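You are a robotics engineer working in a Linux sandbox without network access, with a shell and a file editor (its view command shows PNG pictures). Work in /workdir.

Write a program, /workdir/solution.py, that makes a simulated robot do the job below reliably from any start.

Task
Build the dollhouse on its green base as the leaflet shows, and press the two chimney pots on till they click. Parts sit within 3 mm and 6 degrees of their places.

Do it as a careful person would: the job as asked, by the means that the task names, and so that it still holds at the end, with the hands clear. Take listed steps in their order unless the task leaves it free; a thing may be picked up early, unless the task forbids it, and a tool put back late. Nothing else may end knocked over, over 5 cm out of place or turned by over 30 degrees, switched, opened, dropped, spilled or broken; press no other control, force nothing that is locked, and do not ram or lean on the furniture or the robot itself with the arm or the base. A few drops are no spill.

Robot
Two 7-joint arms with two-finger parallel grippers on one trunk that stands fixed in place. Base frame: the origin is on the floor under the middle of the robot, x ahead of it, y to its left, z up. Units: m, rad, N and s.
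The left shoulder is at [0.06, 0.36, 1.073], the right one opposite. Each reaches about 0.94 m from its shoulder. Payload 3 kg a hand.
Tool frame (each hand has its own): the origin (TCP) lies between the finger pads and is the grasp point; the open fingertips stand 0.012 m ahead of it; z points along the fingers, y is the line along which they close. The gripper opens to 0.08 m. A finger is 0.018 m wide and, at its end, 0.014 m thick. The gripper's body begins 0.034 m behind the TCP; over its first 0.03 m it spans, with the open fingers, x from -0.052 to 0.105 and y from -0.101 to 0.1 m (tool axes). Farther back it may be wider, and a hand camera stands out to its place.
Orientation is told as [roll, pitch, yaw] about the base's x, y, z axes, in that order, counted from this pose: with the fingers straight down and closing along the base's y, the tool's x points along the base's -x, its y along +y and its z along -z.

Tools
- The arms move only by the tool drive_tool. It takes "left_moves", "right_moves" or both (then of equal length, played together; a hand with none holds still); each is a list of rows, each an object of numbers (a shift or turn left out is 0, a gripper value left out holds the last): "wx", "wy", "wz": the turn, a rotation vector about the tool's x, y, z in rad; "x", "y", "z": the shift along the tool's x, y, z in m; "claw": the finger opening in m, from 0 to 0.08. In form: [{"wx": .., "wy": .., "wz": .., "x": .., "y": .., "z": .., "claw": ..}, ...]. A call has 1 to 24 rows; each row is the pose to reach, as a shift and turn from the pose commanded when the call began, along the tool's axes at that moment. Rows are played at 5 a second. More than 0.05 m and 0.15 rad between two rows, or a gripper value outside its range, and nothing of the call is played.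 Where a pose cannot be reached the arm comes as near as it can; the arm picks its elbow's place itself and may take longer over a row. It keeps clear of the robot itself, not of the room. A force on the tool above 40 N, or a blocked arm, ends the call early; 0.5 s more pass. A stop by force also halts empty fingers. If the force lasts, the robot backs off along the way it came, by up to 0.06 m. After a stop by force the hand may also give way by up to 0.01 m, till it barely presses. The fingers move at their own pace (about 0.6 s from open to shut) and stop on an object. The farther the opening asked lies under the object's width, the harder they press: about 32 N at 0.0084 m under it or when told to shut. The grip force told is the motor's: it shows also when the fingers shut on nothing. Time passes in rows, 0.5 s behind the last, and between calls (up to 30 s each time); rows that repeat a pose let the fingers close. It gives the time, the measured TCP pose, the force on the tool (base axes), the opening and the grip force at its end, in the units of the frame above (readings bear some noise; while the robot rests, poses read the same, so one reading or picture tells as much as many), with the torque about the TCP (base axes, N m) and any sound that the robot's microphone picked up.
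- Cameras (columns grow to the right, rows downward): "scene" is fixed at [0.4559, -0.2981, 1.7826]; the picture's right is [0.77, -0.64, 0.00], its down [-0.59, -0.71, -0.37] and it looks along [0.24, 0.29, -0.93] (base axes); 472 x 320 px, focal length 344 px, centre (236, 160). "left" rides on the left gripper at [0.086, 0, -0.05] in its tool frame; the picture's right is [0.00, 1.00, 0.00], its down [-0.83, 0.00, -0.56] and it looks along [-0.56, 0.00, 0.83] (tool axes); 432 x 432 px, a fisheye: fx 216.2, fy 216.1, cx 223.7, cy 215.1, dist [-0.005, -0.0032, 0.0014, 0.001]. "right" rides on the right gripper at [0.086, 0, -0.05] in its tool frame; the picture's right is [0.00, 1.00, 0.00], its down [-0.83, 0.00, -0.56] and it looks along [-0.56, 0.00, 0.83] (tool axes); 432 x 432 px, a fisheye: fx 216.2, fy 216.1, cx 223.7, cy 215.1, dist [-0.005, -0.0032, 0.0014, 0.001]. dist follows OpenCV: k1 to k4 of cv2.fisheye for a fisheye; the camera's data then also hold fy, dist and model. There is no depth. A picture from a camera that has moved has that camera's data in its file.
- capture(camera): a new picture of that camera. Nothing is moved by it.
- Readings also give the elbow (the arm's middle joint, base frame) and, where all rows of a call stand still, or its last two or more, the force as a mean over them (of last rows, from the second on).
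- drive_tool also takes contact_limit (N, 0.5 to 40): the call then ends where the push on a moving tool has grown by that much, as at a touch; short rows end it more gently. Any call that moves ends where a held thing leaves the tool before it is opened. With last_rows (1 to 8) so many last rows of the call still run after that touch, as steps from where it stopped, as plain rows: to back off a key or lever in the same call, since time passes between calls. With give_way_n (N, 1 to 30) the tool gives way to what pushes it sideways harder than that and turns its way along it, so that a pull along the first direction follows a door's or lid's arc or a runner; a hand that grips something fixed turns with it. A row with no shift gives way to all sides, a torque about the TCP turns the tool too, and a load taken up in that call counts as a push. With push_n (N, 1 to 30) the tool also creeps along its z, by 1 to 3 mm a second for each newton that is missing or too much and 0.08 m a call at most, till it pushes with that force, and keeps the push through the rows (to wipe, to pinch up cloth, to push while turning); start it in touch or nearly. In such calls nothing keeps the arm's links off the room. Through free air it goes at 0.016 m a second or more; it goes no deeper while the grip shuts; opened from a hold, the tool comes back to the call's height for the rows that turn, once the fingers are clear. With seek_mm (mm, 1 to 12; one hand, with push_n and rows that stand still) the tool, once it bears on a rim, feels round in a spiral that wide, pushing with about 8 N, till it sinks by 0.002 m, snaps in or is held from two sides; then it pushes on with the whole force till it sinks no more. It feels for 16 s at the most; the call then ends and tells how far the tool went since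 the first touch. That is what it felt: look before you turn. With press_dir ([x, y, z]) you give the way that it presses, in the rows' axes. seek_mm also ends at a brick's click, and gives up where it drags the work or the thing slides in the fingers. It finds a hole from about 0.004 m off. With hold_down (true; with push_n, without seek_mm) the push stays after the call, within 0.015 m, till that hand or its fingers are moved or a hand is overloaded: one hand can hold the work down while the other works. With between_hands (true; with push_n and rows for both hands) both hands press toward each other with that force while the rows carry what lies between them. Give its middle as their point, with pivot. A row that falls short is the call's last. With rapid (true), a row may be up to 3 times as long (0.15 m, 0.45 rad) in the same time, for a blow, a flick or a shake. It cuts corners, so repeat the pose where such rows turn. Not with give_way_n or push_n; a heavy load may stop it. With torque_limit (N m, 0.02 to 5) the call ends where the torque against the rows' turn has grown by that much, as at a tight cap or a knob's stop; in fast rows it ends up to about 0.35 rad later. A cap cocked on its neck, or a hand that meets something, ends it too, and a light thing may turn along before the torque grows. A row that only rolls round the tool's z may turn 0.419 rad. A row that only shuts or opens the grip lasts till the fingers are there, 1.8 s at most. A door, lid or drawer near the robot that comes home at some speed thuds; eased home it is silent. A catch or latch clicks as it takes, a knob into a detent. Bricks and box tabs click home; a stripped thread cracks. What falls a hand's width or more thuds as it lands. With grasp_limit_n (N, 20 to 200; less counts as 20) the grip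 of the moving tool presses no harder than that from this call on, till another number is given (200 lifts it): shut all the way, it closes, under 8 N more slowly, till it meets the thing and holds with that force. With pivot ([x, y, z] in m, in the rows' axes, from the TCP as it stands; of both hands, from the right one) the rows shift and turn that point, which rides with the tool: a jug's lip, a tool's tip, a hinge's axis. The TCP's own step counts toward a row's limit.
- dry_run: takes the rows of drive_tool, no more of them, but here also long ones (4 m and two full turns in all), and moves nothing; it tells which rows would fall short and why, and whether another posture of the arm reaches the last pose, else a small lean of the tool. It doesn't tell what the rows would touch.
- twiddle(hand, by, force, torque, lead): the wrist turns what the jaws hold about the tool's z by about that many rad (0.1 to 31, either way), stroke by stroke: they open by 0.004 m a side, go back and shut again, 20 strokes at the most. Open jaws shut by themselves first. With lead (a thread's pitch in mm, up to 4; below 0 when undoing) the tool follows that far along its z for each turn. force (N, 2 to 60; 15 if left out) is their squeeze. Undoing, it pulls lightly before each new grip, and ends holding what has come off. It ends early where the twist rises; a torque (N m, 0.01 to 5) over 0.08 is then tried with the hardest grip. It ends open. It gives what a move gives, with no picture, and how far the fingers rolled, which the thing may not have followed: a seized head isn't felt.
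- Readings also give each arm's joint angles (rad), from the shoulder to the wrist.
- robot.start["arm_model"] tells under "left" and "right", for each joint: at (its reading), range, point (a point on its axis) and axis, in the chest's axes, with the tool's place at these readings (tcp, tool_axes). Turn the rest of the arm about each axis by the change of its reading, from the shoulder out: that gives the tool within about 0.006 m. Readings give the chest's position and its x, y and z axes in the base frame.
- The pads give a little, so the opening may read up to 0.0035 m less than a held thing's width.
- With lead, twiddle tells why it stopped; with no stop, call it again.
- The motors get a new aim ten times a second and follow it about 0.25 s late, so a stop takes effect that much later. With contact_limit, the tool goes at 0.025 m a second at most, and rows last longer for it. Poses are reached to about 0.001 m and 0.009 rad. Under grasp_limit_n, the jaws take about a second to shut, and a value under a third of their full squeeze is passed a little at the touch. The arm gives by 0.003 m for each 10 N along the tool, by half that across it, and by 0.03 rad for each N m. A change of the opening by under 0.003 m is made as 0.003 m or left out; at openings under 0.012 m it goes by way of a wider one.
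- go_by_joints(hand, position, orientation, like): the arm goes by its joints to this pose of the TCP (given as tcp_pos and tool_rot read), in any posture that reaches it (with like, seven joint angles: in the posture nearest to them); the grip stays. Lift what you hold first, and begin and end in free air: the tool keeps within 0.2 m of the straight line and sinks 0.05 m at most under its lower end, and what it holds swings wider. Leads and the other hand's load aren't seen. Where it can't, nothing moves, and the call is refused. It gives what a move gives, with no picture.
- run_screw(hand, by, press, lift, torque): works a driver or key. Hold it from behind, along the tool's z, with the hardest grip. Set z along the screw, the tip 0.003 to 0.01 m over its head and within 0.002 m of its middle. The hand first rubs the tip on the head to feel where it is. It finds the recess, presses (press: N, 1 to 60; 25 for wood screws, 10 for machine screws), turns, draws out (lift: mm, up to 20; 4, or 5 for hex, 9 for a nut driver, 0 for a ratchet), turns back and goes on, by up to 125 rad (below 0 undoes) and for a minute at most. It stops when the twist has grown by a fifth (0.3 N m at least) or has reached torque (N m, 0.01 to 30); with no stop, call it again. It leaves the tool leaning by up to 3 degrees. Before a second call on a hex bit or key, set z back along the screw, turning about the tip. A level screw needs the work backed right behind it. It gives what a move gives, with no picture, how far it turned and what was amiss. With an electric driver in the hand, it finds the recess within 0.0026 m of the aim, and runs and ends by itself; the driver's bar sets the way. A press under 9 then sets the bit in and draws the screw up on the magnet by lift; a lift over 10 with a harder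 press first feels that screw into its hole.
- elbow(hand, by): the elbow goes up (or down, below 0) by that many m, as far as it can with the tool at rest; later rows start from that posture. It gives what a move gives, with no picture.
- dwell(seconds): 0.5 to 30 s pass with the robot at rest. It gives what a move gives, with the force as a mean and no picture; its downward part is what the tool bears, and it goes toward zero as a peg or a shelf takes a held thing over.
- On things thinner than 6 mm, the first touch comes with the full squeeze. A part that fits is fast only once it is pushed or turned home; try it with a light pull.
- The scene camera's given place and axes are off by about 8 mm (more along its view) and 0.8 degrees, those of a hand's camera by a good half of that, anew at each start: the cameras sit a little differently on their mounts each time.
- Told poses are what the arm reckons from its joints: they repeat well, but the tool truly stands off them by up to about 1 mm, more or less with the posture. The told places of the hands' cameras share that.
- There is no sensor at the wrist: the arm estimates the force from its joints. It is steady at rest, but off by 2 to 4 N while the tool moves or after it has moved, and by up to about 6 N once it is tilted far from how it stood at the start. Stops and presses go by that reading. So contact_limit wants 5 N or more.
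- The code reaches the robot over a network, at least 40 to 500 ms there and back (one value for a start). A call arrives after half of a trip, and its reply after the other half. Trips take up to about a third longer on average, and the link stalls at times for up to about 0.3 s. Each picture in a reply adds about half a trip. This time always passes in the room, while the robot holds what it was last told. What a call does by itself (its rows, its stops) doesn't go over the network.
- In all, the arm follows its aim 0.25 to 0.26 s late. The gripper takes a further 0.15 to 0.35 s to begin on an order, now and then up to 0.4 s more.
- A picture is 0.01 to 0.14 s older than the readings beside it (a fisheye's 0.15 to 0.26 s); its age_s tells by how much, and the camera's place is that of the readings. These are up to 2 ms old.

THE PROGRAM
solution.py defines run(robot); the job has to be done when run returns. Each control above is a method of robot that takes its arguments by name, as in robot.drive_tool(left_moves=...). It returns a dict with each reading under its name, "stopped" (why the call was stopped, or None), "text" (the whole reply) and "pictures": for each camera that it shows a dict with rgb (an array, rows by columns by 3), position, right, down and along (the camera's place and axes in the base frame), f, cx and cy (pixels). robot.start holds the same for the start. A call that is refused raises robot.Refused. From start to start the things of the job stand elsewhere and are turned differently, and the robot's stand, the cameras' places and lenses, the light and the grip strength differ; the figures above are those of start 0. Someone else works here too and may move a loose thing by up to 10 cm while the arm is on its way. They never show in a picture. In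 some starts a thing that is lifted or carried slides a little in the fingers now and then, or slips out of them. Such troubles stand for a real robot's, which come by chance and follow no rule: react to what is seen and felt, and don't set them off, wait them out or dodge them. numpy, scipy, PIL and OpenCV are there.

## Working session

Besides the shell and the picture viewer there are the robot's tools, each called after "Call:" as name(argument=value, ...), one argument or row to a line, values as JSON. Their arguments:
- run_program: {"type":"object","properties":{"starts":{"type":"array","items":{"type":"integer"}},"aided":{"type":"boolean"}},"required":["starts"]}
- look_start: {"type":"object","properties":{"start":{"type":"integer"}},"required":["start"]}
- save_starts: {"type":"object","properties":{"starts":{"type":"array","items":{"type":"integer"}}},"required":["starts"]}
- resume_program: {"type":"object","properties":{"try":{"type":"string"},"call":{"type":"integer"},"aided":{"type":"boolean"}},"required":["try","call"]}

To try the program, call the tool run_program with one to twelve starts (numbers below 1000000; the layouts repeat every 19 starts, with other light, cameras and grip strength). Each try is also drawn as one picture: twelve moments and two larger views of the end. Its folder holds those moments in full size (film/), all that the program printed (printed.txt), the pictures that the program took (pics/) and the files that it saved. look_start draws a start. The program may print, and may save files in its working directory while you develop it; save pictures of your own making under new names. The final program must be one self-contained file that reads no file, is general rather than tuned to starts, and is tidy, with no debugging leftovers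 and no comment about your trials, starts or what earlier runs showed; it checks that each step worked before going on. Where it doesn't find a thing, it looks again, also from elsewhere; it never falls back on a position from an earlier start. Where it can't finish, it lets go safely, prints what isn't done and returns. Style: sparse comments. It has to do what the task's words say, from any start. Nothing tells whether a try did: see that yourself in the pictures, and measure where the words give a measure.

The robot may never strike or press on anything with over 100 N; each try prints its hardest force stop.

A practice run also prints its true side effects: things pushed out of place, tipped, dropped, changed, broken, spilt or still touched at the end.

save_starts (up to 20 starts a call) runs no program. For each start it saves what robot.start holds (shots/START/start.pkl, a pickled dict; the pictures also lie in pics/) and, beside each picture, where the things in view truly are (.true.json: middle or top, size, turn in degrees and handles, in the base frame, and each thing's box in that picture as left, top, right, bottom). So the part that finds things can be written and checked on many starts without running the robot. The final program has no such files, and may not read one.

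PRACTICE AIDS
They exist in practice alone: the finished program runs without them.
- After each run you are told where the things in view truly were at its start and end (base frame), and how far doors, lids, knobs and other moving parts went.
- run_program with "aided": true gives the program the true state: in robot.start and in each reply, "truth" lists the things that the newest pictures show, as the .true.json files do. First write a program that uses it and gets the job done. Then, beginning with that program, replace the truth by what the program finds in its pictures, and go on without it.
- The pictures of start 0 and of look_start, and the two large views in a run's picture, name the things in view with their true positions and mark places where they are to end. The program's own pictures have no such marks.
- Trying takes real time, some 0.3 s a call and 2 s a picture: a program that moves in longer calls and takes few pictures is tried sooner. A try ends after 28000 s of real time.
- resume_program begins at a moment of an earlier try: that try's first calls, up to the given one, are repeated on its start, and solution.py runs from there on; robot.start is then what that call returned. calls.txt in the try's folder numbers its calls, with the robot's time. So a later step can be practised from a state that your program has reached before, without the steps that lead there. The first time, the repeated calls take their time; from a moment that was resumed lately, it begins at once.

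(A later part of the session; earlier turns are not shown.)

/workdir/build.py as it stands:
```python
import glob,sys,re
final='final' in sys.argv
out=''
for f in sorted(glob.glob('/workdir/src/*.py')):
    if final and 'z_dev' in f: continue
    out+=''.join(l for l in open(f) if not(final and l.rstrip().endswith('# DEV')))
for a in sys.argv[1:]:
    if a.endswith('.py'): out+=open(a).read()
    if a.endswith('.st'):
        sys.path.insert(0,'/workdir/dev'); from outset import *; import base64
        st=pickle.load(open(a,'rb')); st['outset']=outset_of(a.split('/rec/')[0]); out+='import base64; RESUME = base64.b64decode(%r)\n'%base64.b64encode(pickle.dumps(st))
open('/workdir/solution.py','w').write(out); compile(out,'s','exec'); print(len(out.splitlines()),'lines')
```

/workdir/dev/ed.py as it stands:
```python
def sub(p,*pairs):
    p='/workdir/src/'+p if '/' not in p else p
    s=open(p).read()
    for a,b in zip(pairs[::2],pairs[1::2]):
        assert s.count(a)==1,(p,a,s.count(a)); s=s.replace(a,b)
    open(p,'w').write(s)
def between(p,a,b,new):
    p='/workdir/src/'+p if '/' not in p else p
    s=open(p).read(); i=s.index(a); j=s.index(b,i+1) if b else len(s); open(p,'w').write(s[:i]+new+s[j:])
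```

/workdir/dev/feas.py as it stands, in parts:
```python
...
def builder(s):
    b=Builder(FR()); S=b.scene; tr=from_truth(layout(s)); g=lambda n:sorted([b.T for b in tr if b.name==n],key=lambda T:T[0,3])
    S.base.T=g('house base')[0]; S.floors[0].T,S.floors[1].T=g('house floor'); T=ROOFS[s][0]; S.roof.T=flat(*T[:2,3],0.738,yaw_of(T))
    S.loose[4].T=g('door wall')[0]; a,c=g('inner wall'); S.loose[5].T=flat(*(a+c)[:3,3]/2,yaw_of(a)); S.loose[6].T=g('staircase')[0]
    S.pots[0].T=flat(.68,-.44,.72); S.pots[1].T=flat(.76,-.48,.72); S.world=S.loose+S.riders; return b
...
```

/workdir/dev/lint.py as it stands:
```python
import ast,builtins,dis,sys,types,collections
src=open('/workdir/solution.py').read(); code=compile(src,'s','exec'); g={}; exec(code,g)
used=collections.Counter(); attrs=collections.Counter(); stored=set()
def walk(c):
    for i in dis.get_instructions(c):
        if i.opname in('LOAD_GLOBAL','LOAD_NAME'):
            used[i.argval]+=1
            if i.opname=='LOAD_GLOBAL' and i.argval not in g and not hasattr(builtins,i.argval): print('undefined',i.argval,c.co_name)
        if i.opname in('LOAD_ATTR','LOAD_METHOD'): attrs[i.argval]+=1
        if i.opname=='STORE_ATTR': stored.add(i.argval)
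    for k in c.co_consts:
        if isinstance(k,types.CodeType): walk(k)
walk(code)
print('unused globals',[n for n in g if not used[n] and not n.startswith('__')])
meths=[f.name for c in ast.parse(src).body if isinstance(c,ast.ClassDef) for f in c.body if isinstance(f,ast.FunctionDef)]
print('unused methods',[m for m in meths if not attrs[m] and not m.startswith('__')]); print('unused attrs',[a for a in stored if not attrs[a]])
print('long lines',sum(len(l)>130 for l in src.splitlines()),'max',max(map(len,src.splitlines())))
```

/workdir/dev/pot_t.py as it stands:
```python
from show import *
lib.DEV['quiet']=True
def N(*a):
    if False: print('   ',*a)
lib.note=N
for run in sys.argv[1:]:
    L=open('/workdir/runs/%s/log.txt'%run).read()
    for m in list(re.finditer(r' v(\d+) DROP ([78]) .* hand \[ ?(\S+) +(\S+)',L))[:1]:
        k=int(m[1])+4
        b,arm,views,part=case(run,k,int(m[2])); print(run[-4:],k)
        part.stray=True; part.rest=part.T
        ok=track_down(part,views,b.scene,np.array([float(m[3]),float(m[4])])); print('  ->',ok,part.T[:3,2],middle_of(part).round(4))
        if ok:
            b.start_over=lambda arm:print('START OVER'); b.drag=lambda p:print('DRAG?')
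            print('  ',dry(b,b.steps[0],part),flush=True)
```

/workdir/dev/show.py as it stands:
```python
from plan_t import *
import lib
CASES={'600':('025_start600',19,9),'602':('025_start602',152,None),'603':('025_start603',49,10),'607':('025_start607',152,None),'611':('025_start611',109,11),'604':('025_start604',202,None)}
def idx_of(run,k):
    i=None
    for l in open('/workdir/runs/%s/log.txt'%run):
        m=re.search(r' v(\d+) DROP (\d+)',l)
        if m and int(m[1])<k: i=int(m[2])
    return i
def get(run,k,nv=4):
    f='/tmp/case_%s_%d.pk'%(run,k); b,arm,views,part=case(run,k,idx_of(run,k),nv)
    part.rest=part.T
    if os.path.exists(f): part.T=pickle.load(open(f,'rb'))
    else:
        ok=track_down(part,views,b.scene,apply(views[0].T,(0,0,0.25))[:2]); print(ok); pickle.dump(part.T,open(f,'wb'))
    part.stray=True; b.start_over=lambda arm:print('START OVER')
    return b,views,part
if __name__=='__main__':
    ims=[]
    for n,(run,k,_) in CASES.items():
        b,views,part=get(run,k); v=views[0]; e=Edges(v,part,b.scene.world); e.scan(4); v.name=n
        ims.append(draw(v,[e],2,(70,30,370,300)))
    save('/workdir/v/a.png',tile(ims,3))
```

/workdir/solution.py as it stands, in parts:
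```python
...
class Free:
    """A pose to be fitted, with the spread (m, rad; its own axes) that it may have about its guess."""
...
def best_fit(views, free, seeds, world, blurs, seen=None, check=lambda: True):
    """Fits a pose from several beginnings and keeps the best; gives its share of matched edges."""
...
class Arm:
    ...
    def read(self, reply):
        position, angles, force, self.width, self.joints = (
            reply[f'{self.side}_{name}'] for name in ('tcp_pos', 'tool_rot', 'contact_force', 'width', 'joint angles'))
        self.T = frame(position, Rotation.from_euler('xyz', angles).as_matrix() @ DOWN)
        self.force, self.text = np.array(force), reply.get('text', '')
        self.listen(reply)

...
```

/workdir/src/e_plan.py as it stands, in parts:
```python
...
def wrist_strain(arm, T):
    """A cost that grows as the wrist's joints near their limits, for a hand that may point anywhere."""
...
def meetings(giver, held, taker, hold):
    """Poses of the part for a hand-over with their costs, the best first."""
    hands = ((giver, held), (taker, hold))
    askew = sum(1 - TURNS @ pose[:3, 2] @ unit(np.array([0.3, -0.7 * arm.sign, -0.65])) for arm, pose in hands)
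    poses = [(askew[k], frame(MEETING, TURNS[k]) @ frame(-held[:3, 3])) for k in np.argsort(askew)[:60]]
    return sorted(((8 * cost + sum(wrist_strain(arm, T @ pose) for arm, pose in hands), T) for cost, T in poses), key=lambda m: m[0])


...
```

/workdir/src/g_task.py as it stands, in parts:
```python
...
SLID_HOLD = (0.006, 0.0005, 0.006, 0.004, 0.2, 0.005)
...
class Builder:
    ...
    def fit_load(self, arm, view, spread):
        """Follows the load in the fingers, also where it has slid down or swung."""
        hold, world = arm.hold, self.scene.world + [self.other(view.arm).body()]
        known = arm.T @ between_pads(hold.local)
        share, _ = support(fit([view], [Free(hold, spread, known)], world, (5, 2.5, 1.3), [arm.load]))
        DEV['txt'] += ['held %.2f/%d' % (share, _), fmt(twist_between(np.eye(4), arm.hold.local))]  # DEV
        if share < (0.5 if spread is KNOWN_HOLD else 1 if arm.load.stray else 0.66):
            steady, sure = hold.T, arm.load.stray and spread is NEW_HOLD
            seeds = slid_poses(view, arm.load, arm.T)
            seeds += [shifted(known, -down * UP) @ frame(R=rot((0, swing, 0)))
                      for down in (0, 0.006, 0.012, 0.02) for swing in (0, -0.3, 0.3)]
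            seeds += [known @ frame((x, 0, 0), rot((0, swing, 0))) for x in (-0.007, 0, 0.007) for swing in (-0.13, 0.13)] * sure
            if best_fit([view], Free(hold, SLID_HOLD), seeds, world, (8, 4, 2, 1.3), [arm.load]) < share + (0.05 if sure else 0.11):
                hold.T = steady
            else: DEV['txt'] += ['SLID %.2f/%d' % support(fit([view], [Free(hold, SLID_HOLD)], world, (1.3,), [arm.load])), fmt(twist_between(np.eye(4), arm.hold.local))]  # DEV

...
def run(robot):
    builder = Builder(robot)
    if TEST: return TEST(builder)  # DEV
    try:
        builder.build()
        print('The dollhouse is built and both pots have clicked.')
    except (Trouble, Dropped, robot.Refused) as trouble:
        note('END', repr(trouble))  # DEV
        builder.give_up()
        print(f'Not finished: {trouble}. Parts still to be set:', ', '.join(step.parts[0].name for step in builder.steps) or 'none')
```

```bash
cd /workdir; for r in 024_start504 026_start703 026_start705 026_start707 029_start907; do echo "== $r"; sed -n '/DROP [78] /,$p' runs/$r/log.txt | grep -E 'DROP|DRAG|dragged|track|==|HANDOVER|LAY|END|MISS|snap' | cut -c1-130 | head -14; done
cd dev; sed 's/^for run in/lib.PINCHES[POT].append((2, 24.5, [0], [0], [12.25]))\nfor run in/' pot_t.py > pot_a.py; (timeout 100 python -u pot_a.py 036_start1210 > o1.txt 2>&1 & timeout 100 python -u pot_a.py 029_start907 > o2.txt 2>&1; wait); cat o1.txt o2.txt | cut -c1-200
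```

```text
== 024_start504
  744 c388 v120 DROP 8 chimney pot hand [ 0.693 -0.41   0.845] rest [ 0.684 -0.46   0.732]
  771 c399 v124   track chimney pot 0.82 [ 0.747 -0.564  0.734] up [-0.02  0.03  1.  ]
  771 c399 v124 == chimney pot right lean 14 cost 0.7
  787 c404 v126   MISS True [2.4 0.5 -8.2|-0 -3 -0]
  813 c416 v130   track chimney pot 0.81 [ 0.747 -0.564  0.734] up [-0.01  0.02  1.  ]
  813 c416 v130 == chimney pot right lean 14 cost 0.7
  829 c421 v132   MISS True [1.9 -1.5 -7.6|-1 -3 -1]
  856 c433 v136   track chimney pot 0.80 [ 0.747 -0.564  0.734] up [ 0.03 -0.01  1.  ]
  856 c433 v136 == chimney pot right lean 13 cost 0.7
  872 c438 v138   MISS True [1.8 -0.8 -7.1|5 4 -2]
  898 c450 v142   track chimney pot 0.80 [ 0.747 -0.564  0.734] up [-0.03 -0.    1.  ]
  898 c450 v142 == chimney pot right lean 14 cost 0.7
  914 c455 v144   MISS True [2.0 -0.3 -7.7|-3 -2 -5]
  941 c467 v148   track chimney pot 0.81 [ 0.747 -0.564  0.734] up [ 0.02 -0.02  1.  ]
== 026_start703
 1125 c507 v154 DROP 8 chimney pot hand [ 0.711 -0.44   0.843] rest [ 0.711 -0.44   0.732]
 1153 c518 v158   track chimney pot 0.79 [ 0.729 -0.446  0.729] up [1.   0.06 0.06]
 1153 c518 v158 == chimney pot right lean 15 cost 12.0 w16 skew [0. 0. 0.]
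 1198 c525 v160   HANDOVER to left cost 7.8 [0.    0.    0.026] [ 0.33  0.09 -0.94]
 1252 c546 v165   TEXT heard: snap
== 026_start705
 1577 c554 v168 DROP 7 chimney pot hand [ 0.744 -0.216  0.873] rest [ 0.727 -0.449  0.732]
 1605 c564 v172   track chimney pot 0.78 [ 0.749 -0.139  0.73 ] up [-0.12  0.99  0.05]
 1605 c564 v172 == chimney pot right lean 15 cost 28.9 w16 skew [ 0. -0.  0.]
 1634 c571 v174   LAY DOWN [ 0.747 -0.132  0.687] [-0.05  0.26 -0.97]
 1686 c587 v178   track chimney pot 0.81 [ 0.748 -0.138  0.728] up [ 0.08 -1.   -0.03]
 1686 c587 v178 == chimney pot right lean 15 cost 28.9 w16 skew [ 0. -0.  0.]
 1713 c594 v180   LAY DOWN [ 0.745 -0.132  0.688] [-0.06  0.25 -0.97]
 1764 c610 v184   track chimney pot 0.79 [ 0.744 -0.14   0.729] up [ 1.    0.07 -0.02]
 1764 c610 v184 == chimney pot right lean 15 cost 28.9 w16 skew [ 0. -0.  0.]
 1794 c617 v186   LAY DOWN [ 0.742 -0.133  0.686] [-0.07  0.26 -0.96]
 1846 c633 v190   track chimney pot 0.82 [ 0.744 -0.141  0.728] up [-0.37  0.93  0.01]
 1846 c633 v190 == chimney pot right lean 15 cost 28.9 w16 skew [ 0. -0.  0.]
 1874 c640 v192   LAY DOWN [ 0.742 -0.135  0.686] [-0.06  0.25 -0.97]
 1925 c656 v196   track chimney pot 0.79 [ 0.743 -0.141  0.728] up [-0.99 -0.11 -0.  ]
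== 026_start707
  891 c420 v131 DROP 7 chimney pot hand [ 0.704 -0.41   0.764] rest [ 0.705 -0.41   0.733]
  919 c431 v135   track chimney pot 0.79 [ 0.687 -0.4    0.729] up [-0.22 -0.98 -0.01]
  919 c431 v135 == chimney pot right lean 15 cost 12.0 w16 skew [0. 0. 0.]
  964 c438 v137   HANDOVER to left cost 7.7 [0.    0.    0.026] [ 0.25  0.07 -0.97]
 1023 c463 v144   TEXT heard: snap
 1033 c467 v145 == chimney pot right lean 15 cost 0.7
 1053 c476 v147 DROP 8 chimney pot hand [ 0.761 -0.05   1.016] rest [ 0.845 -0.398  0.732]
 1075 c486 v151   track chimney pot 0.55 [ 0.764 -0.044  0.946] up [ 0.87  0.41 -0.26]
 1103 c494 v155   track chimney pot 0.54 [ 0.764 -0.048  0.948] up [ 0.34  0.65 -0.68]
 1150 c503 v159   track chimney pot 0.61 [ 0.747 -0.079  0.954] up [0.79 0.22 0.57]
 1150 c503 v159 == chimney pot right lean 37 cost 7.8 w16 skew [-0.5  0.   0.6]
 1190 c514 v164   track chimney pot 0.69 [0.775 0.088 0.963] up [0.19 0.13 0.97]
 1211 c515 v164 == chimney pot left lean 4 cost 4.2 w16 skew [ 0.   0.  -0.3]
 1339 c560 v181 END Trouble('the right hand met something on its way')
== 029_start907
 1257 c514 v158 DROP 7 chimney pot hand [ 0.771 -0.304  0.845] rest [ 0.766 -0.435  0.732]
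 1280 c524 v162   track chimney pot 0.80 [ 0.808 -0.244  0.73 ] up [ 0.79 -0.62 -0.02]
 1280 c524 v162 == chimney pot right lean 0 cost 28.8 w16 skew [0. 0. 0.]
 1316 c530 v164   MISS True [0.5 -0.9 -17.1|2 -2 -0]
 1341 c541 v168   track chimney pot 0.75 [ 0.808 -0.244  0.73 ] up [ 0.95 -0.29  0.09]
 1341 c541 v168 == chimney pot right lean 0 cost 48.9 w16 skew [0. 0. 0.]
 1383 c547 v170   MISS True [-0.3 0.7 -17.2|-6 -2 -3]
 1413 c559 v174   track chimney pot 0.78 [ 0.808 -0.244  0.729] up [ 0.72 -0.69  0.08]
 1413 c559 v174   DRAG right [ -0. -40.   0.] cost 0.6 lean 0 [ 0.808 -0.24   0.747]
 1455 c562 v174   dragged [  1. -40.   2.] [-2.1  1.1  5.1]
 1479 c572 v178   track chimney pot 0.80 [ 0.805 -0.265  0.73 ] up [ 1.   -0.03 -0.04]
 1479 c572 v178 == chimney pot right lean 15 cost 12.0 w16 skew [0. 0. 0.]
 1524 c579 v180   HANDOVER to left cost 8.6 [0.    0.    0.019] [ 0.55  0.15 -0.82]
 1592 c607 v188   TEXT heard: snap
1210 113
  -> True [0.29 0.96 0.  ] [ 0.78 -0.41  0.73]
   right 28.4 w24 [-0.  9. 12.] skew 0.0 > 25.1 w16 [ 0.  0. 12.] > 23.7 w16 [ 0.  0. 19.] 37s
t907 162
  -> True [ 0.98 -0.18  0.  ] [ 0.81 -0.24  0.73]
   right 30.1 w24 [-0. 13. 12.] skew 0.0 > 21.0 w16 [ 0. -6.  8.] > 7.9 w16 [ 0.  0. 26.] 14s
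```

```bash
cd /workdir/dev; python - <<'E'
from ed import *
sub('e_plan.py',"""    return sorted(((8 * cost + sum(wrist_strain(arm, T @ pose) for arm, pose in hands), T) for cost, T in poses), key=lambda m: m[0])
""","""    costs = [(8 * cost + sum(wrist_strain(arm, T @ pose) for arm, pose in hands), T) for cost, T in poses]
    return sorted(costs, key=lambda m: m[0])
""")
sub('g_task.py',"""            if best_fit([view], Free(hold, SLID_HOLD), seeds, world, (8, 4, 2, 1.3), [arm.load]) < share + (0.05 if sure else 0.11):
""","""            slid = best_fit([view], Free(hold, SLID_HOLD), seeds, world, (8, 4, 2, 1.3), [arm.load])
            if slid < share + (0.05 if sure else 0.11):
""",
"""        print(f'Not finished: {trouble}. Parts still to be set:', ', '.join(step.parts[0].name for step in builder.steps) or 'none')
""","""        left_over = ', '.join(step.parts[0].name for step in builder.steps) or 'none'
        print(f'Not finished: {trouble}. Parts still to be set: {left_over}.')
""")
E
cd ..; python build.py final; timeout 30 python dev/lint.py; python -c "import solution"; python -m pyflakes solution.py 2>&1 | head -5
grep -n '#' solution.py | cut -c1-140; grep -n -E 'DEV|note\(|record\(|open\(|pickle|truth|TEST|RESUME|trace\(|checkpoint' solution.py; cp solution.py dev/final1.py
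```

```text
2174 lines
unused globals ['run']
unused methods []
unused attrs []
long lines 0 max 130
python3.13: No module named pyflakes
22:# ---------------------------------------------------------------- geometry
204:# ---------------------------------------------------------------- the parts, in mm
205:# x runs along the house's width, y toward its back; z = 0 is the face that a part rests on.
207:# log(R/G), log(B/G) and log(G) in shade and in light, and the spread of the two ratios
293:# ---------------------------------------------------------------- seeing
572:# ---------------------------------------------------------------- finding the things
697:# ---------------------------------------------------------------- finding a part that has fallen
918:# ---------------------------------------------------------------- planning
1182:# ---------------------------------------------------------------- turning a fallen part in two hands
1186:# closing axis, width, and the places (xs, ys, zs) between pairs of faces
1383:# ---------------------------------------------------------------- the arms
1504:# ---------------------------------------------------------------- building
1536:        self.shy = np.array([0, -0.6 * MM * (parts[0].shape in (SIDE_WALL, INNER_WALL)), 0])  # off the back wall
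1701:    # ---- getting about
1746:    # ---- looking
1844:    # ---- picking
2016:    # ---- placing
837:    part.T = max((part.T @ turn for turn in alike), key=lambda T: np.trace(T[:3, :3] @ before[:3, :3].T))
```

```bash
cd /workdir; python - <<'E'
import dis,builtins,solution
def walk(c):
    for i in dis.get_instructions(c):
        if i.opname=='LOAD_GLOBAL' and not hasattr(solution,i.argval) and not hasattr(builtins,i.argval): print('undefined',i.argval,c.co_name)
    for k in c.co_consts:
        if hasattr(k,'co_code'): walk(k)
walk(compile(open('solution.py').read(),'s','exec')); print('names ok')
E
grep -h -B1 -A1 '# DEV$' src/*.py | grep -E '^\s+(if|else|for|elif).*# DEV$' | cut -c1-110; tail -12 solution.py
```

```text
names ok
        if resume(self): self.survey = lambda: None  # DEV
            else: DEV['txt'] += ['SLID %.2f/%d' % support(fit([view], [Free(hold, SLID_HOLD)], world, (1.3,), 
            if not near_pose(way[-1], arm.T, 4 * MM, 0.03): note('  WAY OUT', fmt(twist_between(arm.T, way[-1]
    if TEST: return TEST(builder)  # DEV
        return False


def run(robot):
    builder = Builder(robot)
    try:
        builder.build()
        print('The dollhouse is built and both pots have clicked.')
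    except (Trouble, Dropped, robot.Refused) as trouble:
        builder.give_up()
        left_over = ', '.join(step.parts[0].name for step in builder.steps) or 'none'
        print(f'Not finished: {trouble}. Parts still to be set: {left_over}.')
```

Call:
run_program(
  starts=[1300,1301,1302,1303,1304,1305,1306,1307,1308,1309,1310,1311],
)

```text
start 1300: the program ran to its end; ended at 888 s after 382 calls; force stops 0; side effects: none; picture: runs/037_start1300/film.png
truly, at the start (base frame, m): house base middle [0.812, -0.003, 0.729], turned -93.0 degrees; staircase middle [0.84, -0.41, 0.764], turned -99.0 degrees; door wall middle [0.839, 0.31, 0.769], turned -89.0 degrees; toy door middle [0.775, 0.412, 0.756], turned -89.0 degrees; toy window middle [0.776, 0.344, 0.746], turned -89.0 degrees; side wall middle [0.626, 0.346, 0.769], turned -1.0 degrees; inner wall middle [0.625, 0.308, 0.769], turned -1.0 degrees; side wall middle [0.625, 0.27, 0.769], turned -1.0 degrees; house floor middle [0.652, 0.003, 0.742], turned -81.0 degrees; window wall middle [0.889, 0.311, 0.769], turned -89.0 degrees; toy window middle [0.777, 0.276, 0.746], turned -89.0 degrees; toy window middle [0.778, 0.208, 0.746], turned -89.0 degrees; side wall middle [0.624, 0.232, 0.769], turned -1.0 degrees; inner wall middle [0.624, 0.194, 0.769], turned -1.0 degrees; side wall middle [0.623, 0.156, 0.769], turned -1.0 degrees; house floor middle [0.83, -0.259, 0.742], turned -95.0 degrees
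truly, at the end (base frame, m): house base middle [0.776, 0.047, 0.729], turned -84.0 degrees; staircase middle [0.777, 0.02, 0.768], turned -83.0 degrees; door wall middle [0.823, 0.053, 0.773], turned -84.0 degrees; side wall middle [0.764, 0.138, 0.852], turned 6.0 degrees; inner wall middle [0.773, 0.048, 0.852], turned 6.0 degrees; side wall middle [0.782, -0.043, 0.852], turned 6.0 degrees; house floor middle [0.777, 0.048, 0.812], turned -84.0 degrees; window wall middle [0.823, 0.053, 0.852], turned -84.0 degrees; side wall middle [0.764, 0.138, 0.773], turned 6.0 degrees; inner wall middle [0.773, 0.047, 0.773], turned 6.0 degrees; side wall middle [0.782, -0.043, 0.773], turned 7.0 degrees; house floor middle [0.776, 0.048, 0.891], turned -84.0 degrees; house roof middle [0.772, 0.047, 0.925], turned -84.0 degrees; chimney pot middle [0.779, -0.021, 0.966], turned 130.0 degrees; chimney pot middle [0.765, 0.115, 0.966], turned 46.0 degrees; wall holder middle [0.625, 0.249, 0.727], turned -91.0 degrees
The dollhouse is built and both pots have clicked.

start 1301: the program ran to its end; ended at 904 s after 431 calls; force stops 0; side effects: none; picture: runs/037_start1301/film.png
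truly, at the start (base frame, m): house base middle [0.849, -0.018, 0.729], turned -92.0 degrees; staircase middle [0.883, -0.455, 0.764], turned -66.0 degrees; door wall middle [0.838, 0.287, 0.769], turned -101.0 degrees; toy door middle [0.796, 0.4, 0.756], turned -101.0 degrees; toy window middle [0.783, 0.333, 0.746], turned -101.0 degrees; side wall middle [0.64, 0.429, 0.769], turned -4.0 degrees; inner wall middle [0.637, 0.391, 0.769], turned -4.0 degrees; side wall middle [0.634, 0.353, 0.769], turned -4.0 degrees; house floor middle [0.628, 0.042, 0.742], turned -79.0 degrees; window wall middle [0.887, 0.277, 0.769], turned -101.0 degrees; toy window middle [0.769, 0.266, 0.746], turned -101.0 degrees; toy window middle [0.756, 0.199, 0.746], turned -101.0 degrees; side wall middle [0.631, 0.315, 0.769], turned -4.0 degrees; inner wall middle [0.628, 0.277, 0.769], turned -4.0 degrees; side wall middle [0.625, 0.24, 0.769], turned -4.0 degrees; house floor middle [0.832, -0.25, 0.742], turned -89.0 degrees
truly, at the end (base frame, m): house base middle [0.772, 0.03, 0.729], turned -92.0 degrees; staircase middle [0.769, 0.003, 0.768], turned -91.0 degrees; door wall middle [0.819, 0.028, 0.773], turned -92.0 degrees; side wall middle [0.773, 0.122, 0.852], turned -3.0 degrees; inner wall middle [0.769, 0.031, 0.852], turned -2.0 degrees; side wall middle [0.765, -0.06, 0.852], turned -2.0 degrees; house floor middle [0.773, 0.031, 0.812], turned -92.0 degrees; window wall middle [0.819, 0.029, 0.852], turned -92.0 degrees; side wall middle [0.773, 0.121, 0.773], turned -3.0 degrees; inner wall middle [0.769, 0.03, 0.773], turned -2.0 degrees; side wall middle [0.765, -0.061, 0.773], turned -2.0 degrees; house floor middle [0.773, 0.031, 0.891], turned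 -92.0 degrees; house roof middle [0.769, 0.031, 0.925], turned -92.0 degrees; chimney pot middle [0.766, -0.036, 0.966], turned -91.0 degrees; chimney pot middle [0.772, 0.099, 0.966], turned 115.0 degrees; wall holder middle [0.632, 0.332, 0.727], turned -95.0 degrees
The dollhouse is built and both pots have clicked.

start 1302: the program ran to its end; ended at 770 s after 377 calls; force stops 0; side effects: none; picture: runs/037_start1302/film.png
truly, at the start (base frame, m): house base middle [0.819, -0.011, 0.729], turned -80.0 degrees; staircase middle [0.857, -0.408, 0.764], turned -77.0 degrees; door wall middle [0.832, 0.278, 0.769], turned -87.0 degrees; toy door middle [0.763, 0.376, 0.756], turned -87.0 degrees; toy window middle [0.767, 0.308, 0.746], turned -87.0 degrees; side wall middle [0.621, 0.404, 0.769], turned 0.0 degrees; inner wall middle [0.621, 0.366, 0.769], turned 0.0 degrees; side wall middle [0.621, 0.328, 0.769], turned 0.0 degrees; house floor middle [0.624, -0.034, 0.742], turned -96.0 degrees; window wall middle [0.882, 0.281, 0.769], turned -87.0 degrees; toy window middle [0.771, 0.24, 0.746], turned -87.0 degrees; toy window middle [0.775, 0.173, 0.746], turned -87.0 degrees; side wall middle [0.62, 0.29, 0.769], turned 0.0 degrees; inner wall middle [0.62, 0.252, 0.769], turned 0.0 degrees; side wall middle [0.62, 0.214, 0.769], turned 0.0 degrees; house floor middle [0.852, -0.248, 0.742], turned -89.0 degrees
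truly, at the end (base frame, m): house base middle [0.757, 0.015, 0.729], turned -97.0 degrees; staircase middle [0.752, -0.012, 0.768], turned -97.0 degrees; door wall middle [0.804, 0.009, 0.773], turned -97.0 degrees; side wall middle [0.765, 0.105, 0.852], turned -7.0 degrees; inner wall middle [0.754, 0.015, 0.852], turned -7.0 degrees; side wall middle [0.742, -0.075, 0.852], turned -7.0 degrees; house floor middle [0.758, 0.015, 0.812], turned -97.0 degrees; window wall middle [0.803, 0.009, 0.852], turned -97.0 degrees; side wall middle [0.766, 0.106, 0.773], turned -7.0 degrees; inner wall middle [0.754, 0.015, 0.773], turned -7.0 degrees; side wall middle [0.743, -0.075, 0.773], turned -7.0 degrees; house floor middle [0.758, 0.015, 0.891], turned -97.0 degrees; house roof middle [0.754, 0.016, 0.925], turned -97.0 degrees; chimney pot middle [0.746, -0.052, 0.966], turned -97.0 degrees; chimney pot middle [0.763, 0.083, 0.966], turned 156.0 degrees; wall holder middle [0.62, 0.305, 0.727], turned -90.0 degrees
The dollhouse is built and both pots have clicked.

start 1303: the program ran to its end; ended at 834 s after 378 calls; force stops 0; side effects: none; picture: runs/037_start1303/film.png
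truly, at the start (base frame, m): house base middle [0.839, -0.026, 0.729], turned -81.0 degrees; staircase middle [0.844, -0.451, 0.764], turned -92.0 degrees; door wall middle [0.82, 0.289, 0.769], turned -90.0 degrees; toy door middle [0.758, 0.392, 0.756], turned -90.0 degrees; toy window middle [0.758, 0.324, 0.746], turned -90.0 degrees; side wall middle [0.629, 0.414, 0.769], turned 9.0 degrees; inner wall middle [0.635, 0.376, 0.769], turned 9.0 degrees; side wall middle [0.641, 0.339, 0.769], turned 9.0 degrees; house floor middle [0.65, 0.001, 0.742], turned -96.0 degrees; window wall middle [0.87, 0.289, 0.769], turned -90.0 degrees; toy window middle [0.757, 0.256, 0.746], turned -90.0 degrees; toy window middle [0.757, 0.188, 0.746], turned -90.0 degrees; side wall middle [0.648, 0.301, 0.769], turned 9.0 degrees; inner wall middle [0.654, 0.264, 0.769], turned 9.0 degrees; side wall middle [0.66, 0.226, 0.769], turned 9.0 degrees; house floor middle [0.83, -0.278, 0.742], turned -91.0 degrees
truly, at the end (base frame, m): house base middle [0.781, 0.027, 0.729], turned -97.0 degrees; staircase middle [0.776, 0.0, 0.768], turned -97.0 degrees; door wall middle [0.828, 0.022, 0.773], turned -97.0 degrees; inner wall middle [0.778, 0.027, 0.852], turned -7.0 degrees; side wall middle [0.766, -0.063, 0.852], turned -7.0 degrees; house floor middle [0.782, 0.027, 0.812], turned -97.0 degrees; window wall middle [0.827, 0.022, 0.852], turned -97.0 degrees; side wall middle [0.789, 0.117, 0.773], turned -7.0 degrees; inner wall middle [0.778, 0.027, 0.773], turned -7.0 degrees; side wall middle [0.767, -0.063, 0.773], turned -6.0 degrees; house floor middle [0.781, 0.027, 0.891], turned -97.0 degrees; house roof middle [0.777, 0.028, 0.925], turned -97.0 degrees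; chimney pot middle [0.786, 0.096, 0.966], turned 64.0 degrees; chimney pot middle [0.769, -0.039, 0.966], turned -74.0 degrees; wall holder middle [0.645, 0.317, 0.727], turned -80.0 degrees; board rest middle [0.64, -0.255, 0.729], turned -91.0 degrees
The dollhouse is built and both pots have clicked.

start 1304: the program ran to its end; ended at 875 s after 425 calls; force stops 0; side effects: none; picture: runs/037_start1304/film.png
truly, at the start (base frame, m): house base middle [0.835, -0.024, 0.729], turned -92.0 degrees; staircase middle [0.86, -0.435, 0.764], turned -101.0 degrees; door wall middle [0.819, 0.284, 0.769], turned -88.0 degrees; toy door middle [0.752, 0.383, 0.756], turned -88.0 degrees; toy window middle [0.755, 0.315, 0.746], turned -88.0 degrees; side wall middle [0.629, 0.379, 0.769], turned 4.0 degrees; inner wall middle [0.632, 0.341, 0.769], turned 4.0 degrees; side wall middle [0.634, 0.303, 0.769], turned 4.0 degrees; house floor middle [0.663, 0.008, 0.742], turned -91.0 degrees; window wall middle [0.869, 0.285, 0.769], turned -88.0 degrees; toy window middle [0.757, 0.247, 0.746], turned -88.0 degrees; toy window middle [0.759, 0.179, 0.746], turned -88.0 degrees; side wall middle [0.637, 0.265, 0.769], turned 4.0 degrees; inner wall middle [0.64, 0.228, 0.769], turned 4.0 degrees; side wall middle [0.643, 0.19, 0.769], turned 4.0 degrees; house floor middle [0.819, -0.27, 0.742], turned -102.0 degrees
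truly, at the end (base frame, m): house base middle [0.788, 0.024, 0.729], turned -92.0 degrees; staircase middle [0.785, -0.003, 0.768], turned -91.0 degrees; door wall middle [0.835, 0.023, 0.773], turned -92.0 degrees; side wall middle [0.789, 0.115, 0.852], turned -2.0 degrees; inner wall middle [0.786, 0.024, 0.852], turned -2.0 degrees; side wall middle [0.783, -0.066, 0.852], turned -2.0 degrees; house floor middle [0.79, 0.024, 0.813], turned -92.0 degrees; window wall middle [0.836, 0.023, 0.852], turned -92.0 degrees; side wall middle [0.788, 0.115, 0.773], turned -2.0 degrees; inner wall middle [0.785, 0.024, 0.773], turned -2.0 degrees; side wall middle [0.782, -0.067, 0.773], turned -1.0 degrees; house floor middle [0.79, 0.025, 0.892], turned -92.0 degrees; house roof middle [0.786, 0.025, 0.925], turned -92.0 degrees; chimney pot middle [0.788, 0.093, 0.966], turned 34.0 degrees; chimney pot middle [0.784, -0.043, 0.966], turned 37.0 degrees; wall holder middle [0.636, 0.281, 0.727], turned -86.0 degrees
The dollhouse is built and both pots have clicked.

start 1305: the program ran to its end; ended at 1490 s after 610 calls; force stops 0; side effects: none; picture: runs/037_start1305/film.png
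truly, at the start (base frame, m): house base middle [0.82, -0.013, 0.729], turned -89.0 degrees; staircase middle [0.847, -0.428, 0.764], turned -94.0 degrees; door wall middle [0.862, 0.289, 0.769], turned -86.0 degrees; toy door middle [0.793, 0.387, 0.756], turned -86.0 degrees; toy window middle [0.797, 0.319, 0.746], turned -86.0 degrees; side wall middle [0.615, 0.368, 0.769], turned 4.0 degrees; inner wall middle [0.618, 0.33, 0.769], turned 4.0 degrees; side wall middle [0.62, 0.292, 0.769], turned 4.0 degrees; house floor middle [0.648, 0.016, 0.742], turned -95.0 degrees; window wall middle [0.912, 0.292, 0.769], turned -86.0 degrees; toy window middle [0.801, 0.251, 0.746], turned -86.0 degrees; toy window middle [0.806, 0.183, 0.746], turned -86.0 degrees; side wall middle [0.622, 0.255, 0.769], turned 4.0 degrees; inner wall middle [0.625, 0.217, 0.769], turned 4.0 degrees; side wall middle [0.627, 0.179, 0.769], turned 4.0 degrees; house floor middle [0.779, -0.273, 0.742], turned -85.0 degrees
truly, at the end (base frame, m): house base middle [0.776, 0.026, 0.729], turned -96.0 degrees; staircase middle [0.772, 0.0, 0.768], turned -95.0 degrees; door wall middle [0.823, 0.022, 0.773], turned -96.0 degrees; side wall middle [0.781, 0.117, 0.852], turned -6.0 degrees; inner wall middle [0.772, 0.026, 0.852], turned -6.0 degrees; side wall middle [0.763, -0.064, 0.852], turned -5.0 degrees; house floor middle [0.777, 0.026, 0.812], turned -96.0 degrees; side wall middle [0.782, 0.117, 0.773], turned -6.0 degrees; inner wall middle [0.773, 0.026, 0.773], turned -6.0 degrees; side wall middle [0.763, -0.064, 0.773], turned -5.0 degrees; house roof middle [0.772, 0.026, 0.925], turned -96.0 degrees; chimney pot middle [0.766, -0.041, 0.966], turned 142.0 degrees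; chimney pot middle [0.779, 0.094, 0.966], turned 105.0 degrees; wall holder middle [0.621, 0.27, 0.727], turned -87.0 degrees; board rest middle [0.631, -0.268, 0.729], turned -93.0 degrees; pram body middle [0.659, -0.653, 0.745], turned -90.0 degrees
The dollhouse is built and both pots have clicked.

start 1306: the program ran to its end; ended at 1006 s after 453 calls; force stops 0; side effects: none; picture: runs/037_start1306/film.png
truly, at the start (base frame, m): house base middle [0.835, -0.022, 0.729], turned -81.0 degrees; staircase middle [0.86, -0.437, 0.764], turned -98.0 degrees; door wall middle [0.852, 0.28, 0.769], turned -78.0 degrees; toy door middle [0.769, 0.367, 0.756], turned -78.0 degrees; toy window middle [0.784, 0.3, 0.746], turned -78.0 degrees; side wall middle [0.659, 0.422, 0.769], turned -11.0 degrees; inner wall middle [0.652, 0.384, 0.769], turned -11.0 degrees; side wall middle [0.644, 0.347, 0.769], turned -11.0 degrees; house floor middle [0.644, 0.089, 0.742], turned -93.0 degrees; window wall middle [0.901, 0.291, 0.769], turned -78.0 degrees; toy window middle [0.798, 0.234, 0.746], turned -78.0 degrees; toy window middle [0.812, 0.167, 0.746], turned -78.0 degrees; side wall middle [0.637, 0.31, 0.769], turned -11.0 degrees; inner wall middle [0.629, 0.273, 0.769], turned -11.0 degrees; side wall middle [0.622, 0.236, 0.769], turned -11.0 degrees; house floor middle [0.846, -0.264, 0.742], turned -80.0 degrees
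truly, at the end (base frame, m): house base middle [0.771, 0.013, 0.729], turned -104.0 degrees; door wall middle [0.817, 0.002, 0.773], turned -104.0 degrees; side wall middle [0.79, 0.103, 0.852], turned -14.0 degrees; inner wall middle [0.768, 0.014, 0.852], turned -14.0 degrees; side wall middle [0.745, -0.074, 0.852], turned -14.0 degrees; house floor middle [0.772, 0.013, 0.812], turned -104.0 degrees; side wall middle [0.79, 0.102, 0.773], turned -14.0 degrees; inner wall middle [0.768, 0.014, 0.773], turned -14.0 degrees; side wall middle [0.746, -0.074, 0.773], turned -14.0 degrees; house roof middle [0.768, 0.015, 0.925], turned -105.0 degrees; chimney pot middle [0.751, -0.051, 0.966], turned 39.0 degrees; chimney pot middle [0.785, 0.08, 0.966], turned 45.0 degrees; wall holder middle [0.64, 0.326, 0.727], turned -102.0 degrees; board rest middle [0.651, -0.262, 0.729], turned -82.0 degrees; pram body middle [0.659, -0.653, 0.745], turned -90.0 degrees; board rest middle [0.644, 0.089, 0.729], turned -93.0 degrees
The dollhouse is built and both pots have clicked.

start 1307: the program ran to its end; ended at 1023 s after 446 calls; force stops 0; side effects: none; picture: runs/037_start1307/film.png
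truly, at the start (base frame, m): house base middle [0.806, -0.026, 0.729], turned -83.0 degrees; staircase middle [0.865, -0.42, 0.764], turned -82.0 degrees; door wall middle [0.862, 0.302, 0.769], turned -92.0 degrees; toy door middle [0.804, 0.407, 0.756], turned -92.0 degrees; toy window middle [0.801, 0.339, 0.746], turned -92.0 degrees; side wall middle [0.623, 0.399, 0.769], turned 25.0 degrees; inner wall middle [0.639, 0.365, 0.769], turned 25.0 degrees; side wall middle [0.655, 0.331, 0.769], turned 25.0 degrees; house floor middle [0.634, -0.029, 0.742], turned -88.0 degrees; window wall middle [0.912, 0.3, 0.769], turned -92.0 degrees; toy window middle [0.798, 0.271, 0.746], turned -92.0 degrees; toy window middle [0.795, 0.203, 0.746], turned -92.0 degrees; side wall middle [0.671, 0.296, 0.769], turned 25.0 degrees; inner wall middle [0.687, 0.262, 0.769], turned 25.0 degrees; side wall middle [0.703, 0.227, 0.769], turned 25.0 degrees; house floor middle [0.834, -0.27, 0.742], turned -87.0 degrees
truly, at the end (base frame, m): house base middle [0.759, 0.043, 0.729], turned -89.0 degrees; staircase middle [0.758, 0.016, 0.768], turned -89.0 degrees; door wall middle [0.806, 0.044, 0.773], turned -89.0 degrees; side wall middle [0.755, 0.134, 0.852], turned 1.0 degrees; inner wall middle [0.756, 0.043, 0.852], turned 1.0 degrees; side wall middle [0.757, -0.048, 0.852], turned 1.0 degrees; house floor middle [0.76, 0.043, 0.812], turned -89.0 degrees; side wall middle [0.755, 0.134, 0.773], turned 1.0 degrees; inner wall middle [0.756, 0.043, 0.773], turned 1.0 degrees; side wall middle [0.757, -0.048, 0.773], turned 1.0 degrees; house floor middle [0.76, 0.043, 0.891], turned -89.0 degrees; house roof middle [0.756, 0.043, 0.925], turned -89.0 degrees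; chimney pot middle [0.756, -0.025, 0.966], turned 22.0 degrees; chimney pot middle [0.755, 0.111, 0.966], turned 63.0 degrees; board rest middle [0.636, -0.278, 0.729], turned -83.0 degrees; wall holder middle [0.664, 0.311, 0.727], turned -65.0 degrees
The dollhouse is built and both pots have clicked.

start 1308: the program ran to its end; ended at 969 s after 446 calls; force stops 0; side effects: none; picture: runs/037_start1308/film.png
truly, at the start (base frame, m): house base middle [0.828, 0.007, 0.729], turned -92.0 degrees; staircase middle [0.88, -0.465, 0.764], turned -80.0 degrees; door wall middle [0.835, 0.292, 0.769], turned -96.0 degrees; toy door middle [0.783, 0.4, 0.756], turned -96.0 degrees; toy window middle [0.776, 0.332, 0.746], turned -96.0 degrees; side wall middle [0.648, 0.387, 0.769], turned 0.0 degrees; inner wall middle [0.648, 0.349, 0.769], turned 0.0 degrees; side wall middle [0.648, 0.311, 0.769], turned 0.0 degrees; house floor middle [0.683, -0.036, 0.742], turned -90.0 degrees; window wall middle [0.884, 0.287, 0.769], turned -96.0 degrees; toy window middle [0.769, 0.264, 0.746], turned -96.0 degrees; toy window middle [0.762, 0.197, 0.746], turned -96.0 degrees; side wall middle [0.647, 0.273, 0.769], turned 0.0 degrees; inner wall middle [0.647, 0.235, 0.769], turned 0.0 degrees; side wall middle [0.647, 0.197, 0.769], turned 0.0 degrees; house floor middle [0.811, -0.262, 0.742], turned -98.0 degrees
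truly, at the end (base frame, m): house base middle [0.809, 0.031, 0.729], turned -91.0 degrees; staircase middle [0.807, 0.004, 0.768], turned -91.0 degrees; door wall middle [0.856, 0.029, 0.773], turned -91.0 degrees; side wall middle [0.808, 0.122, 0.852], turned -1.0 degrees; inner wall middle [0.806, 0.031, 0.852], turned -2.0 degrees; side wall middle [0.803, -0.061, 0.852], turned -1.0 degrees; house floor middle [0.81, 0.03, 0.812], turned -91.0 degrees; side wall middle [0.808, 0.122, 0.773], turned -1.0 degrees; inner wall middle [0.806, 0.031, 0.773], turned -1.0 degrees; side wall middle [0.804, -0.06, 0.773], turned -1.0 degrees; house roof middle [0.805, 0.031, 0.925], turned -92.0 degrees; chimney pot middle [0.803, -0.037, 0.966], turned 140.0 degrees; chimney pot middle [0.808, 0.099, 0.966], turned 76.0 degrees; wall holder middle [0.648, 0.289, 0.727], turned -90.0 degrees; board rest middle [0.644, -0.281, 0.729], turned -97.0 degrees; pram body middle [0.659, -0.653, 0.745], turned -90.0 degrees
The dollhouse is built and both pots have clicked.

start 1309: the program ran to its end; ended at 822 s after 384 calls; force stops 0; side effects: none; picture: runs/037_start1309/film.png
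truly, at the start (base frame, m): house base middle [0.813, -0.033, 0.729], turned -86.0 degrees; staircase middle [0.842, -0.424, 0.764], turned -103.0 degrees; door wall middle [0.84, 0.301, 0.769], turned -90.0 degrees; toy door middle [0.777, 0.403, 0.756], turned -90.0 degrees; toy window middle [0.777, 0.335, 0.746], turned -90.0 degrees; side wall middle [0.644, 0.418, 0.769], turned -4.0 degrees; inner wall middle [0.642, 0.38, 0.769], turned -4.0 degrees; side wall middle [0.639, 0.342, 0.769], turned -4.0 degrees; house floor middle [0.633, 0.066, 0.742], turned -70.0 degrees; window wall middle [0.89, 0.301, 0.769], turned -90.0 degrees; toy window middle [0.777, 0.267, 0.746], turned -90.0 degrees; toy window middle [0.778, 0.199, 0.746], turned -90.0 degrees; side wall middle [0.637, 0.304, 0.769], turned -4.0 degrees; inner wall middle [0.634, 0.266, 0.769], turned -4.0 degrees; side wall middle [0.632, 0.228, 0.769], turned -4.0 degrees; house floor middle [0.814, -0.27, 0.742], turned -93.0 degrees
truly, at the end (base frame, m): house base middle [0.79, 0.043, 0.729], turned -91.0 degrees; staircase middle [0.788, 0.016, 0.768], turned -90.0 degrees; door wall middle [0.837, 0.043, 0.773], turned -91.0 degrees; side wall middle [0.789, 0.135, 0.852], turned -1.0 degrees; inner wall middle [0.788, 0.044, 0.852], turned -1.0 degrees; side wall middle [0.787, -0.047, 0.852], turned 0.0 degrees; house floor middle [0.792, 0.044, 0.812], turned -90.0 degrees; window wall middle [0.838, 0.043, 0.852], turned -91.0 degrees; side wall middle [0.789, 0.135, 0.773], turned -1.0 degrees; inner wall middle [0.788, 0.044, 0.773], turned 0.0 degrees; side wall middle [0.787, -0.047, 0.773], turned 0.0 degrees; house floor middle [0.791, 0.044, 0.891], turned -91.0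 degrees; house roof middle [0.787, 0.044, 0.925], turned -91.0 degrees; chimney pot middle [0.786, -0.024, 0.966], turned 149.0 degrees; chimney pot middle [0.788, 0.112, 0.966], turned 52.0 degrees; wall holder middle [0.638, 0.32, 0.727], turned -94.0 degrees
The dollhouse is built and both pots have clicked.

start 1310: the program ran to its end; ended at 873 s after 412 calls; force stops 0; side effects: none; picture: runs/037_start1310/film.png
truly, at the start (base frame, m): house base middle [0.822, -0.02, 0.729], turned -77.0 degrees; staircase middle [0.835, -0.459, 0.764], turned -82.0 degrees; door wall middle [0.855, 0.285, 0.769], turned -74.0 degrees; toy door middle [0.766, 0.365, 0.756], turned -74.0 degrees; toy window middle [0.785, 0.3, 0.746], turned -74.0 degrees; side wall middle [0.644, 0.424, 0.769], turned -4.0 degrees; inner wall middle [0.641, 0.386, 0.769], turned -4.0 degrees; side wall middle [0.639, 0.348, 0.769], turned -4.0 degrees; house floor middle [0.645, -0.018, 0.742], turned -79.0 degrees; window wall middle [0.903, 0.3, 0.769], turned -74.0 degrees; toy window middle [0.804, 0.235, 0.746], turned -74.0 degrees; toy window middle [0.823, 0.17, 0.746], turned -74.0 degrees; side wall middle [0.637, 0.31, 0.769], turned -4.0 degrees; inner wall middle [0.634, 0.273, 0.769], turned -4.0 degrees; side wall middle [0.632, 0.235, 0.769], turned -4.0 degrees; house floor middle [0.835, -0.265, 0.742], turned -84.0 degrees
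truly, at the end (base frame, m): house base middle [0.789, 0.01, 0.729], turned -90.0 degrees; staircase middle [0.787, -0.017, 0.768], turned -91.0 degrees; door wall middle [0.836, 0.01, 0.773], turned -90.0 degrees; side wall middle [0.786, 0.101, 0.852], turned 0.0 degrees; inner wall middle [0.785, 0.01, 0.852], turned 0.0 degrees; side wall middle [0.784, -0.081, 0.852], turned 0.0 degrees; house floor middle [0.789, 0.01, 0.812], turned -91.0 degrees; window wall middle [0.835, 0.009, 0.852], turned -91.0 degrees; side wall middle [0.787, 0.101, 0.773], turned 0.0 degrees; inner wall middle [0.786, 0.01, 0.773], turned 0.0 degrees; side wall middle [0.785, -0.081, 0.773], turned 0.0 degrees; house floor middle [0.789, 0.01, 0.891], turned -91.0 degrees; house roof middle [0.784, 0.01, 0.925], turned -91.0 degrees; chimney pot middle [0.784, -0.058, 0.966], turned 146.0 degrees; chimney pot middle [0.785, 0.078, 0.966], turned 164.0 degrees; wall holder middle [0.638, 0.326, 0.727], turned -93.0 degrees
The dollhouse is built and both pots have clicked.

start 1311: the program ran to its end; ended at 794 s after 399 calls; force stops 0; side effects: none; picture: runs/037_start1311/film.png
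truly, at the start (base frame, m): house base middle [0.821, -0.037, 0.729], turned -92.0 degrees; staircase middle [0.894, -0.455, 0.764], turned -87.0 degrees; door wall middle [0.845, 0.292, 0.769], turned -92.0 degrees; toy door middle [0.786, 0.396, 0.756], turned -92.0 degrees; toy window middle [0.784, 0.328, 0.746], turned -92.0 degrees; side wall middle [0.638, 0.399, 0.769], turned 4.0 degrees; inner wall middle [0.64, 0.361, 0.769], turned 4.0 degrees; side wall middle [0.643, 0.323, 0.769], turned 4.0 degrees; house floor middle [0.66, -0.05, 0.742], turned -95.0 degrees; window wall middle [0.895, 0.291, 0.769], turned -92.0 degrees; toy window middle [0.781, 0.261, 0.746], turned -92.0 degrees; toy window middle [0.779, 0.193, 0.746], turned -92.0 degrees; side wall middle [0.645, 0.285, 0.769], turned 4.0 degrees; inner wall middle [0.648, 0.247, 0.769], turned 4.0 degrees; side wall middle [0.65, 0.209, 0.769], turned 4.0 degrees; house floor middle [0.817, -0.265, 0.742], turned -90.0 degrees
truly, at the end (base frame, m): house base middle [0.792, 0.031, 0.729], turned -95.0 degrees; staircase middle [0.788, 0.004, 0.768], turned -95.0 degrees; door wall middle [0.839, 0.027, 0.773], turned -95.0 degrees; side wall middle [0.797, 0.122, 0.852], turned -5.0 degrees; inner wall middle [0.789, 0.031, 0.852], turned -5.0 degrees; side wall middle [0.782, -0.06, 0.852], turned -5.0 degrees; house floor middle [0.793, 0.031, 0.812], turned -95.0 degrees; side wall middle [0.797, 0.122, 0.773], turned -4.0 degrees; inner wall middle [0.789, 0.031, 0.773], turned -5.0 degrees; side wall middle [0.782, -0.06, 0.773], turned -4.0 degrees; house roof middle [0.788, 0.031, 0.925], turned -95.0 degrees; chimney pot middle [0.794, 0.099, 0.966], turned -24.0 degrees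; chimney pot middle [0.783, -0.037, 0.966], turned 29.0 degrees; wall holder middle [0.644, 0.299, 0.727], turned -87.0 degrees; board rest middle [0.659, -0.281, 0.729], turned -88.0 degrees; pram body middle [0.659, -0.653, 0.745], turned -90.0 degrees
The dollhouse is built and both pots have clicked.
```

```bash
cd /workdir; cmp solution.py runs/037_start1305/solution.py && echo "solution.py is the tested file"; ls runs/037_start1305; for s in runs/037_start13*; do echo -n "$s pics: "; ls $s/pics | grep -c png; done; ls runs/037_start1305/pics | tail -4; tail -2 runs/037_start1305/calls.txt; python -c "
from PIL import Image
print(Image.open('runs/037_start1305/film.png').size, Image.open(sorted(__import__('glob').glob('runs/037_start1305/film/*'))[-1]).size)"
```

```text
solution.py is the tested file
calls.txt
film
film.png
pics
printed.txt
solution.py
runs/037_start1300 pics: 120
runs/037_start1301 pics: 136
runs/037_start1302 pics: 119
runs/037_start1303 pics: 119
runs/037_start1304 pics: 137
runs/037_start1305 pics: 189
runs/037_start1306 pics: 146
runs/037_start1307 pics: 144
runs/037_start1308 pics: 142
runs/037_start1309 pics: 122
runs/037_start1310 pics: 131
runs/037_start1311 pics: 129
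660_right.json
660_right.png
665_right.json
665_right.png
609 1484.7 s capture
610 1490.4 s drive_tool
(1280, 1000) (640, 400)
```

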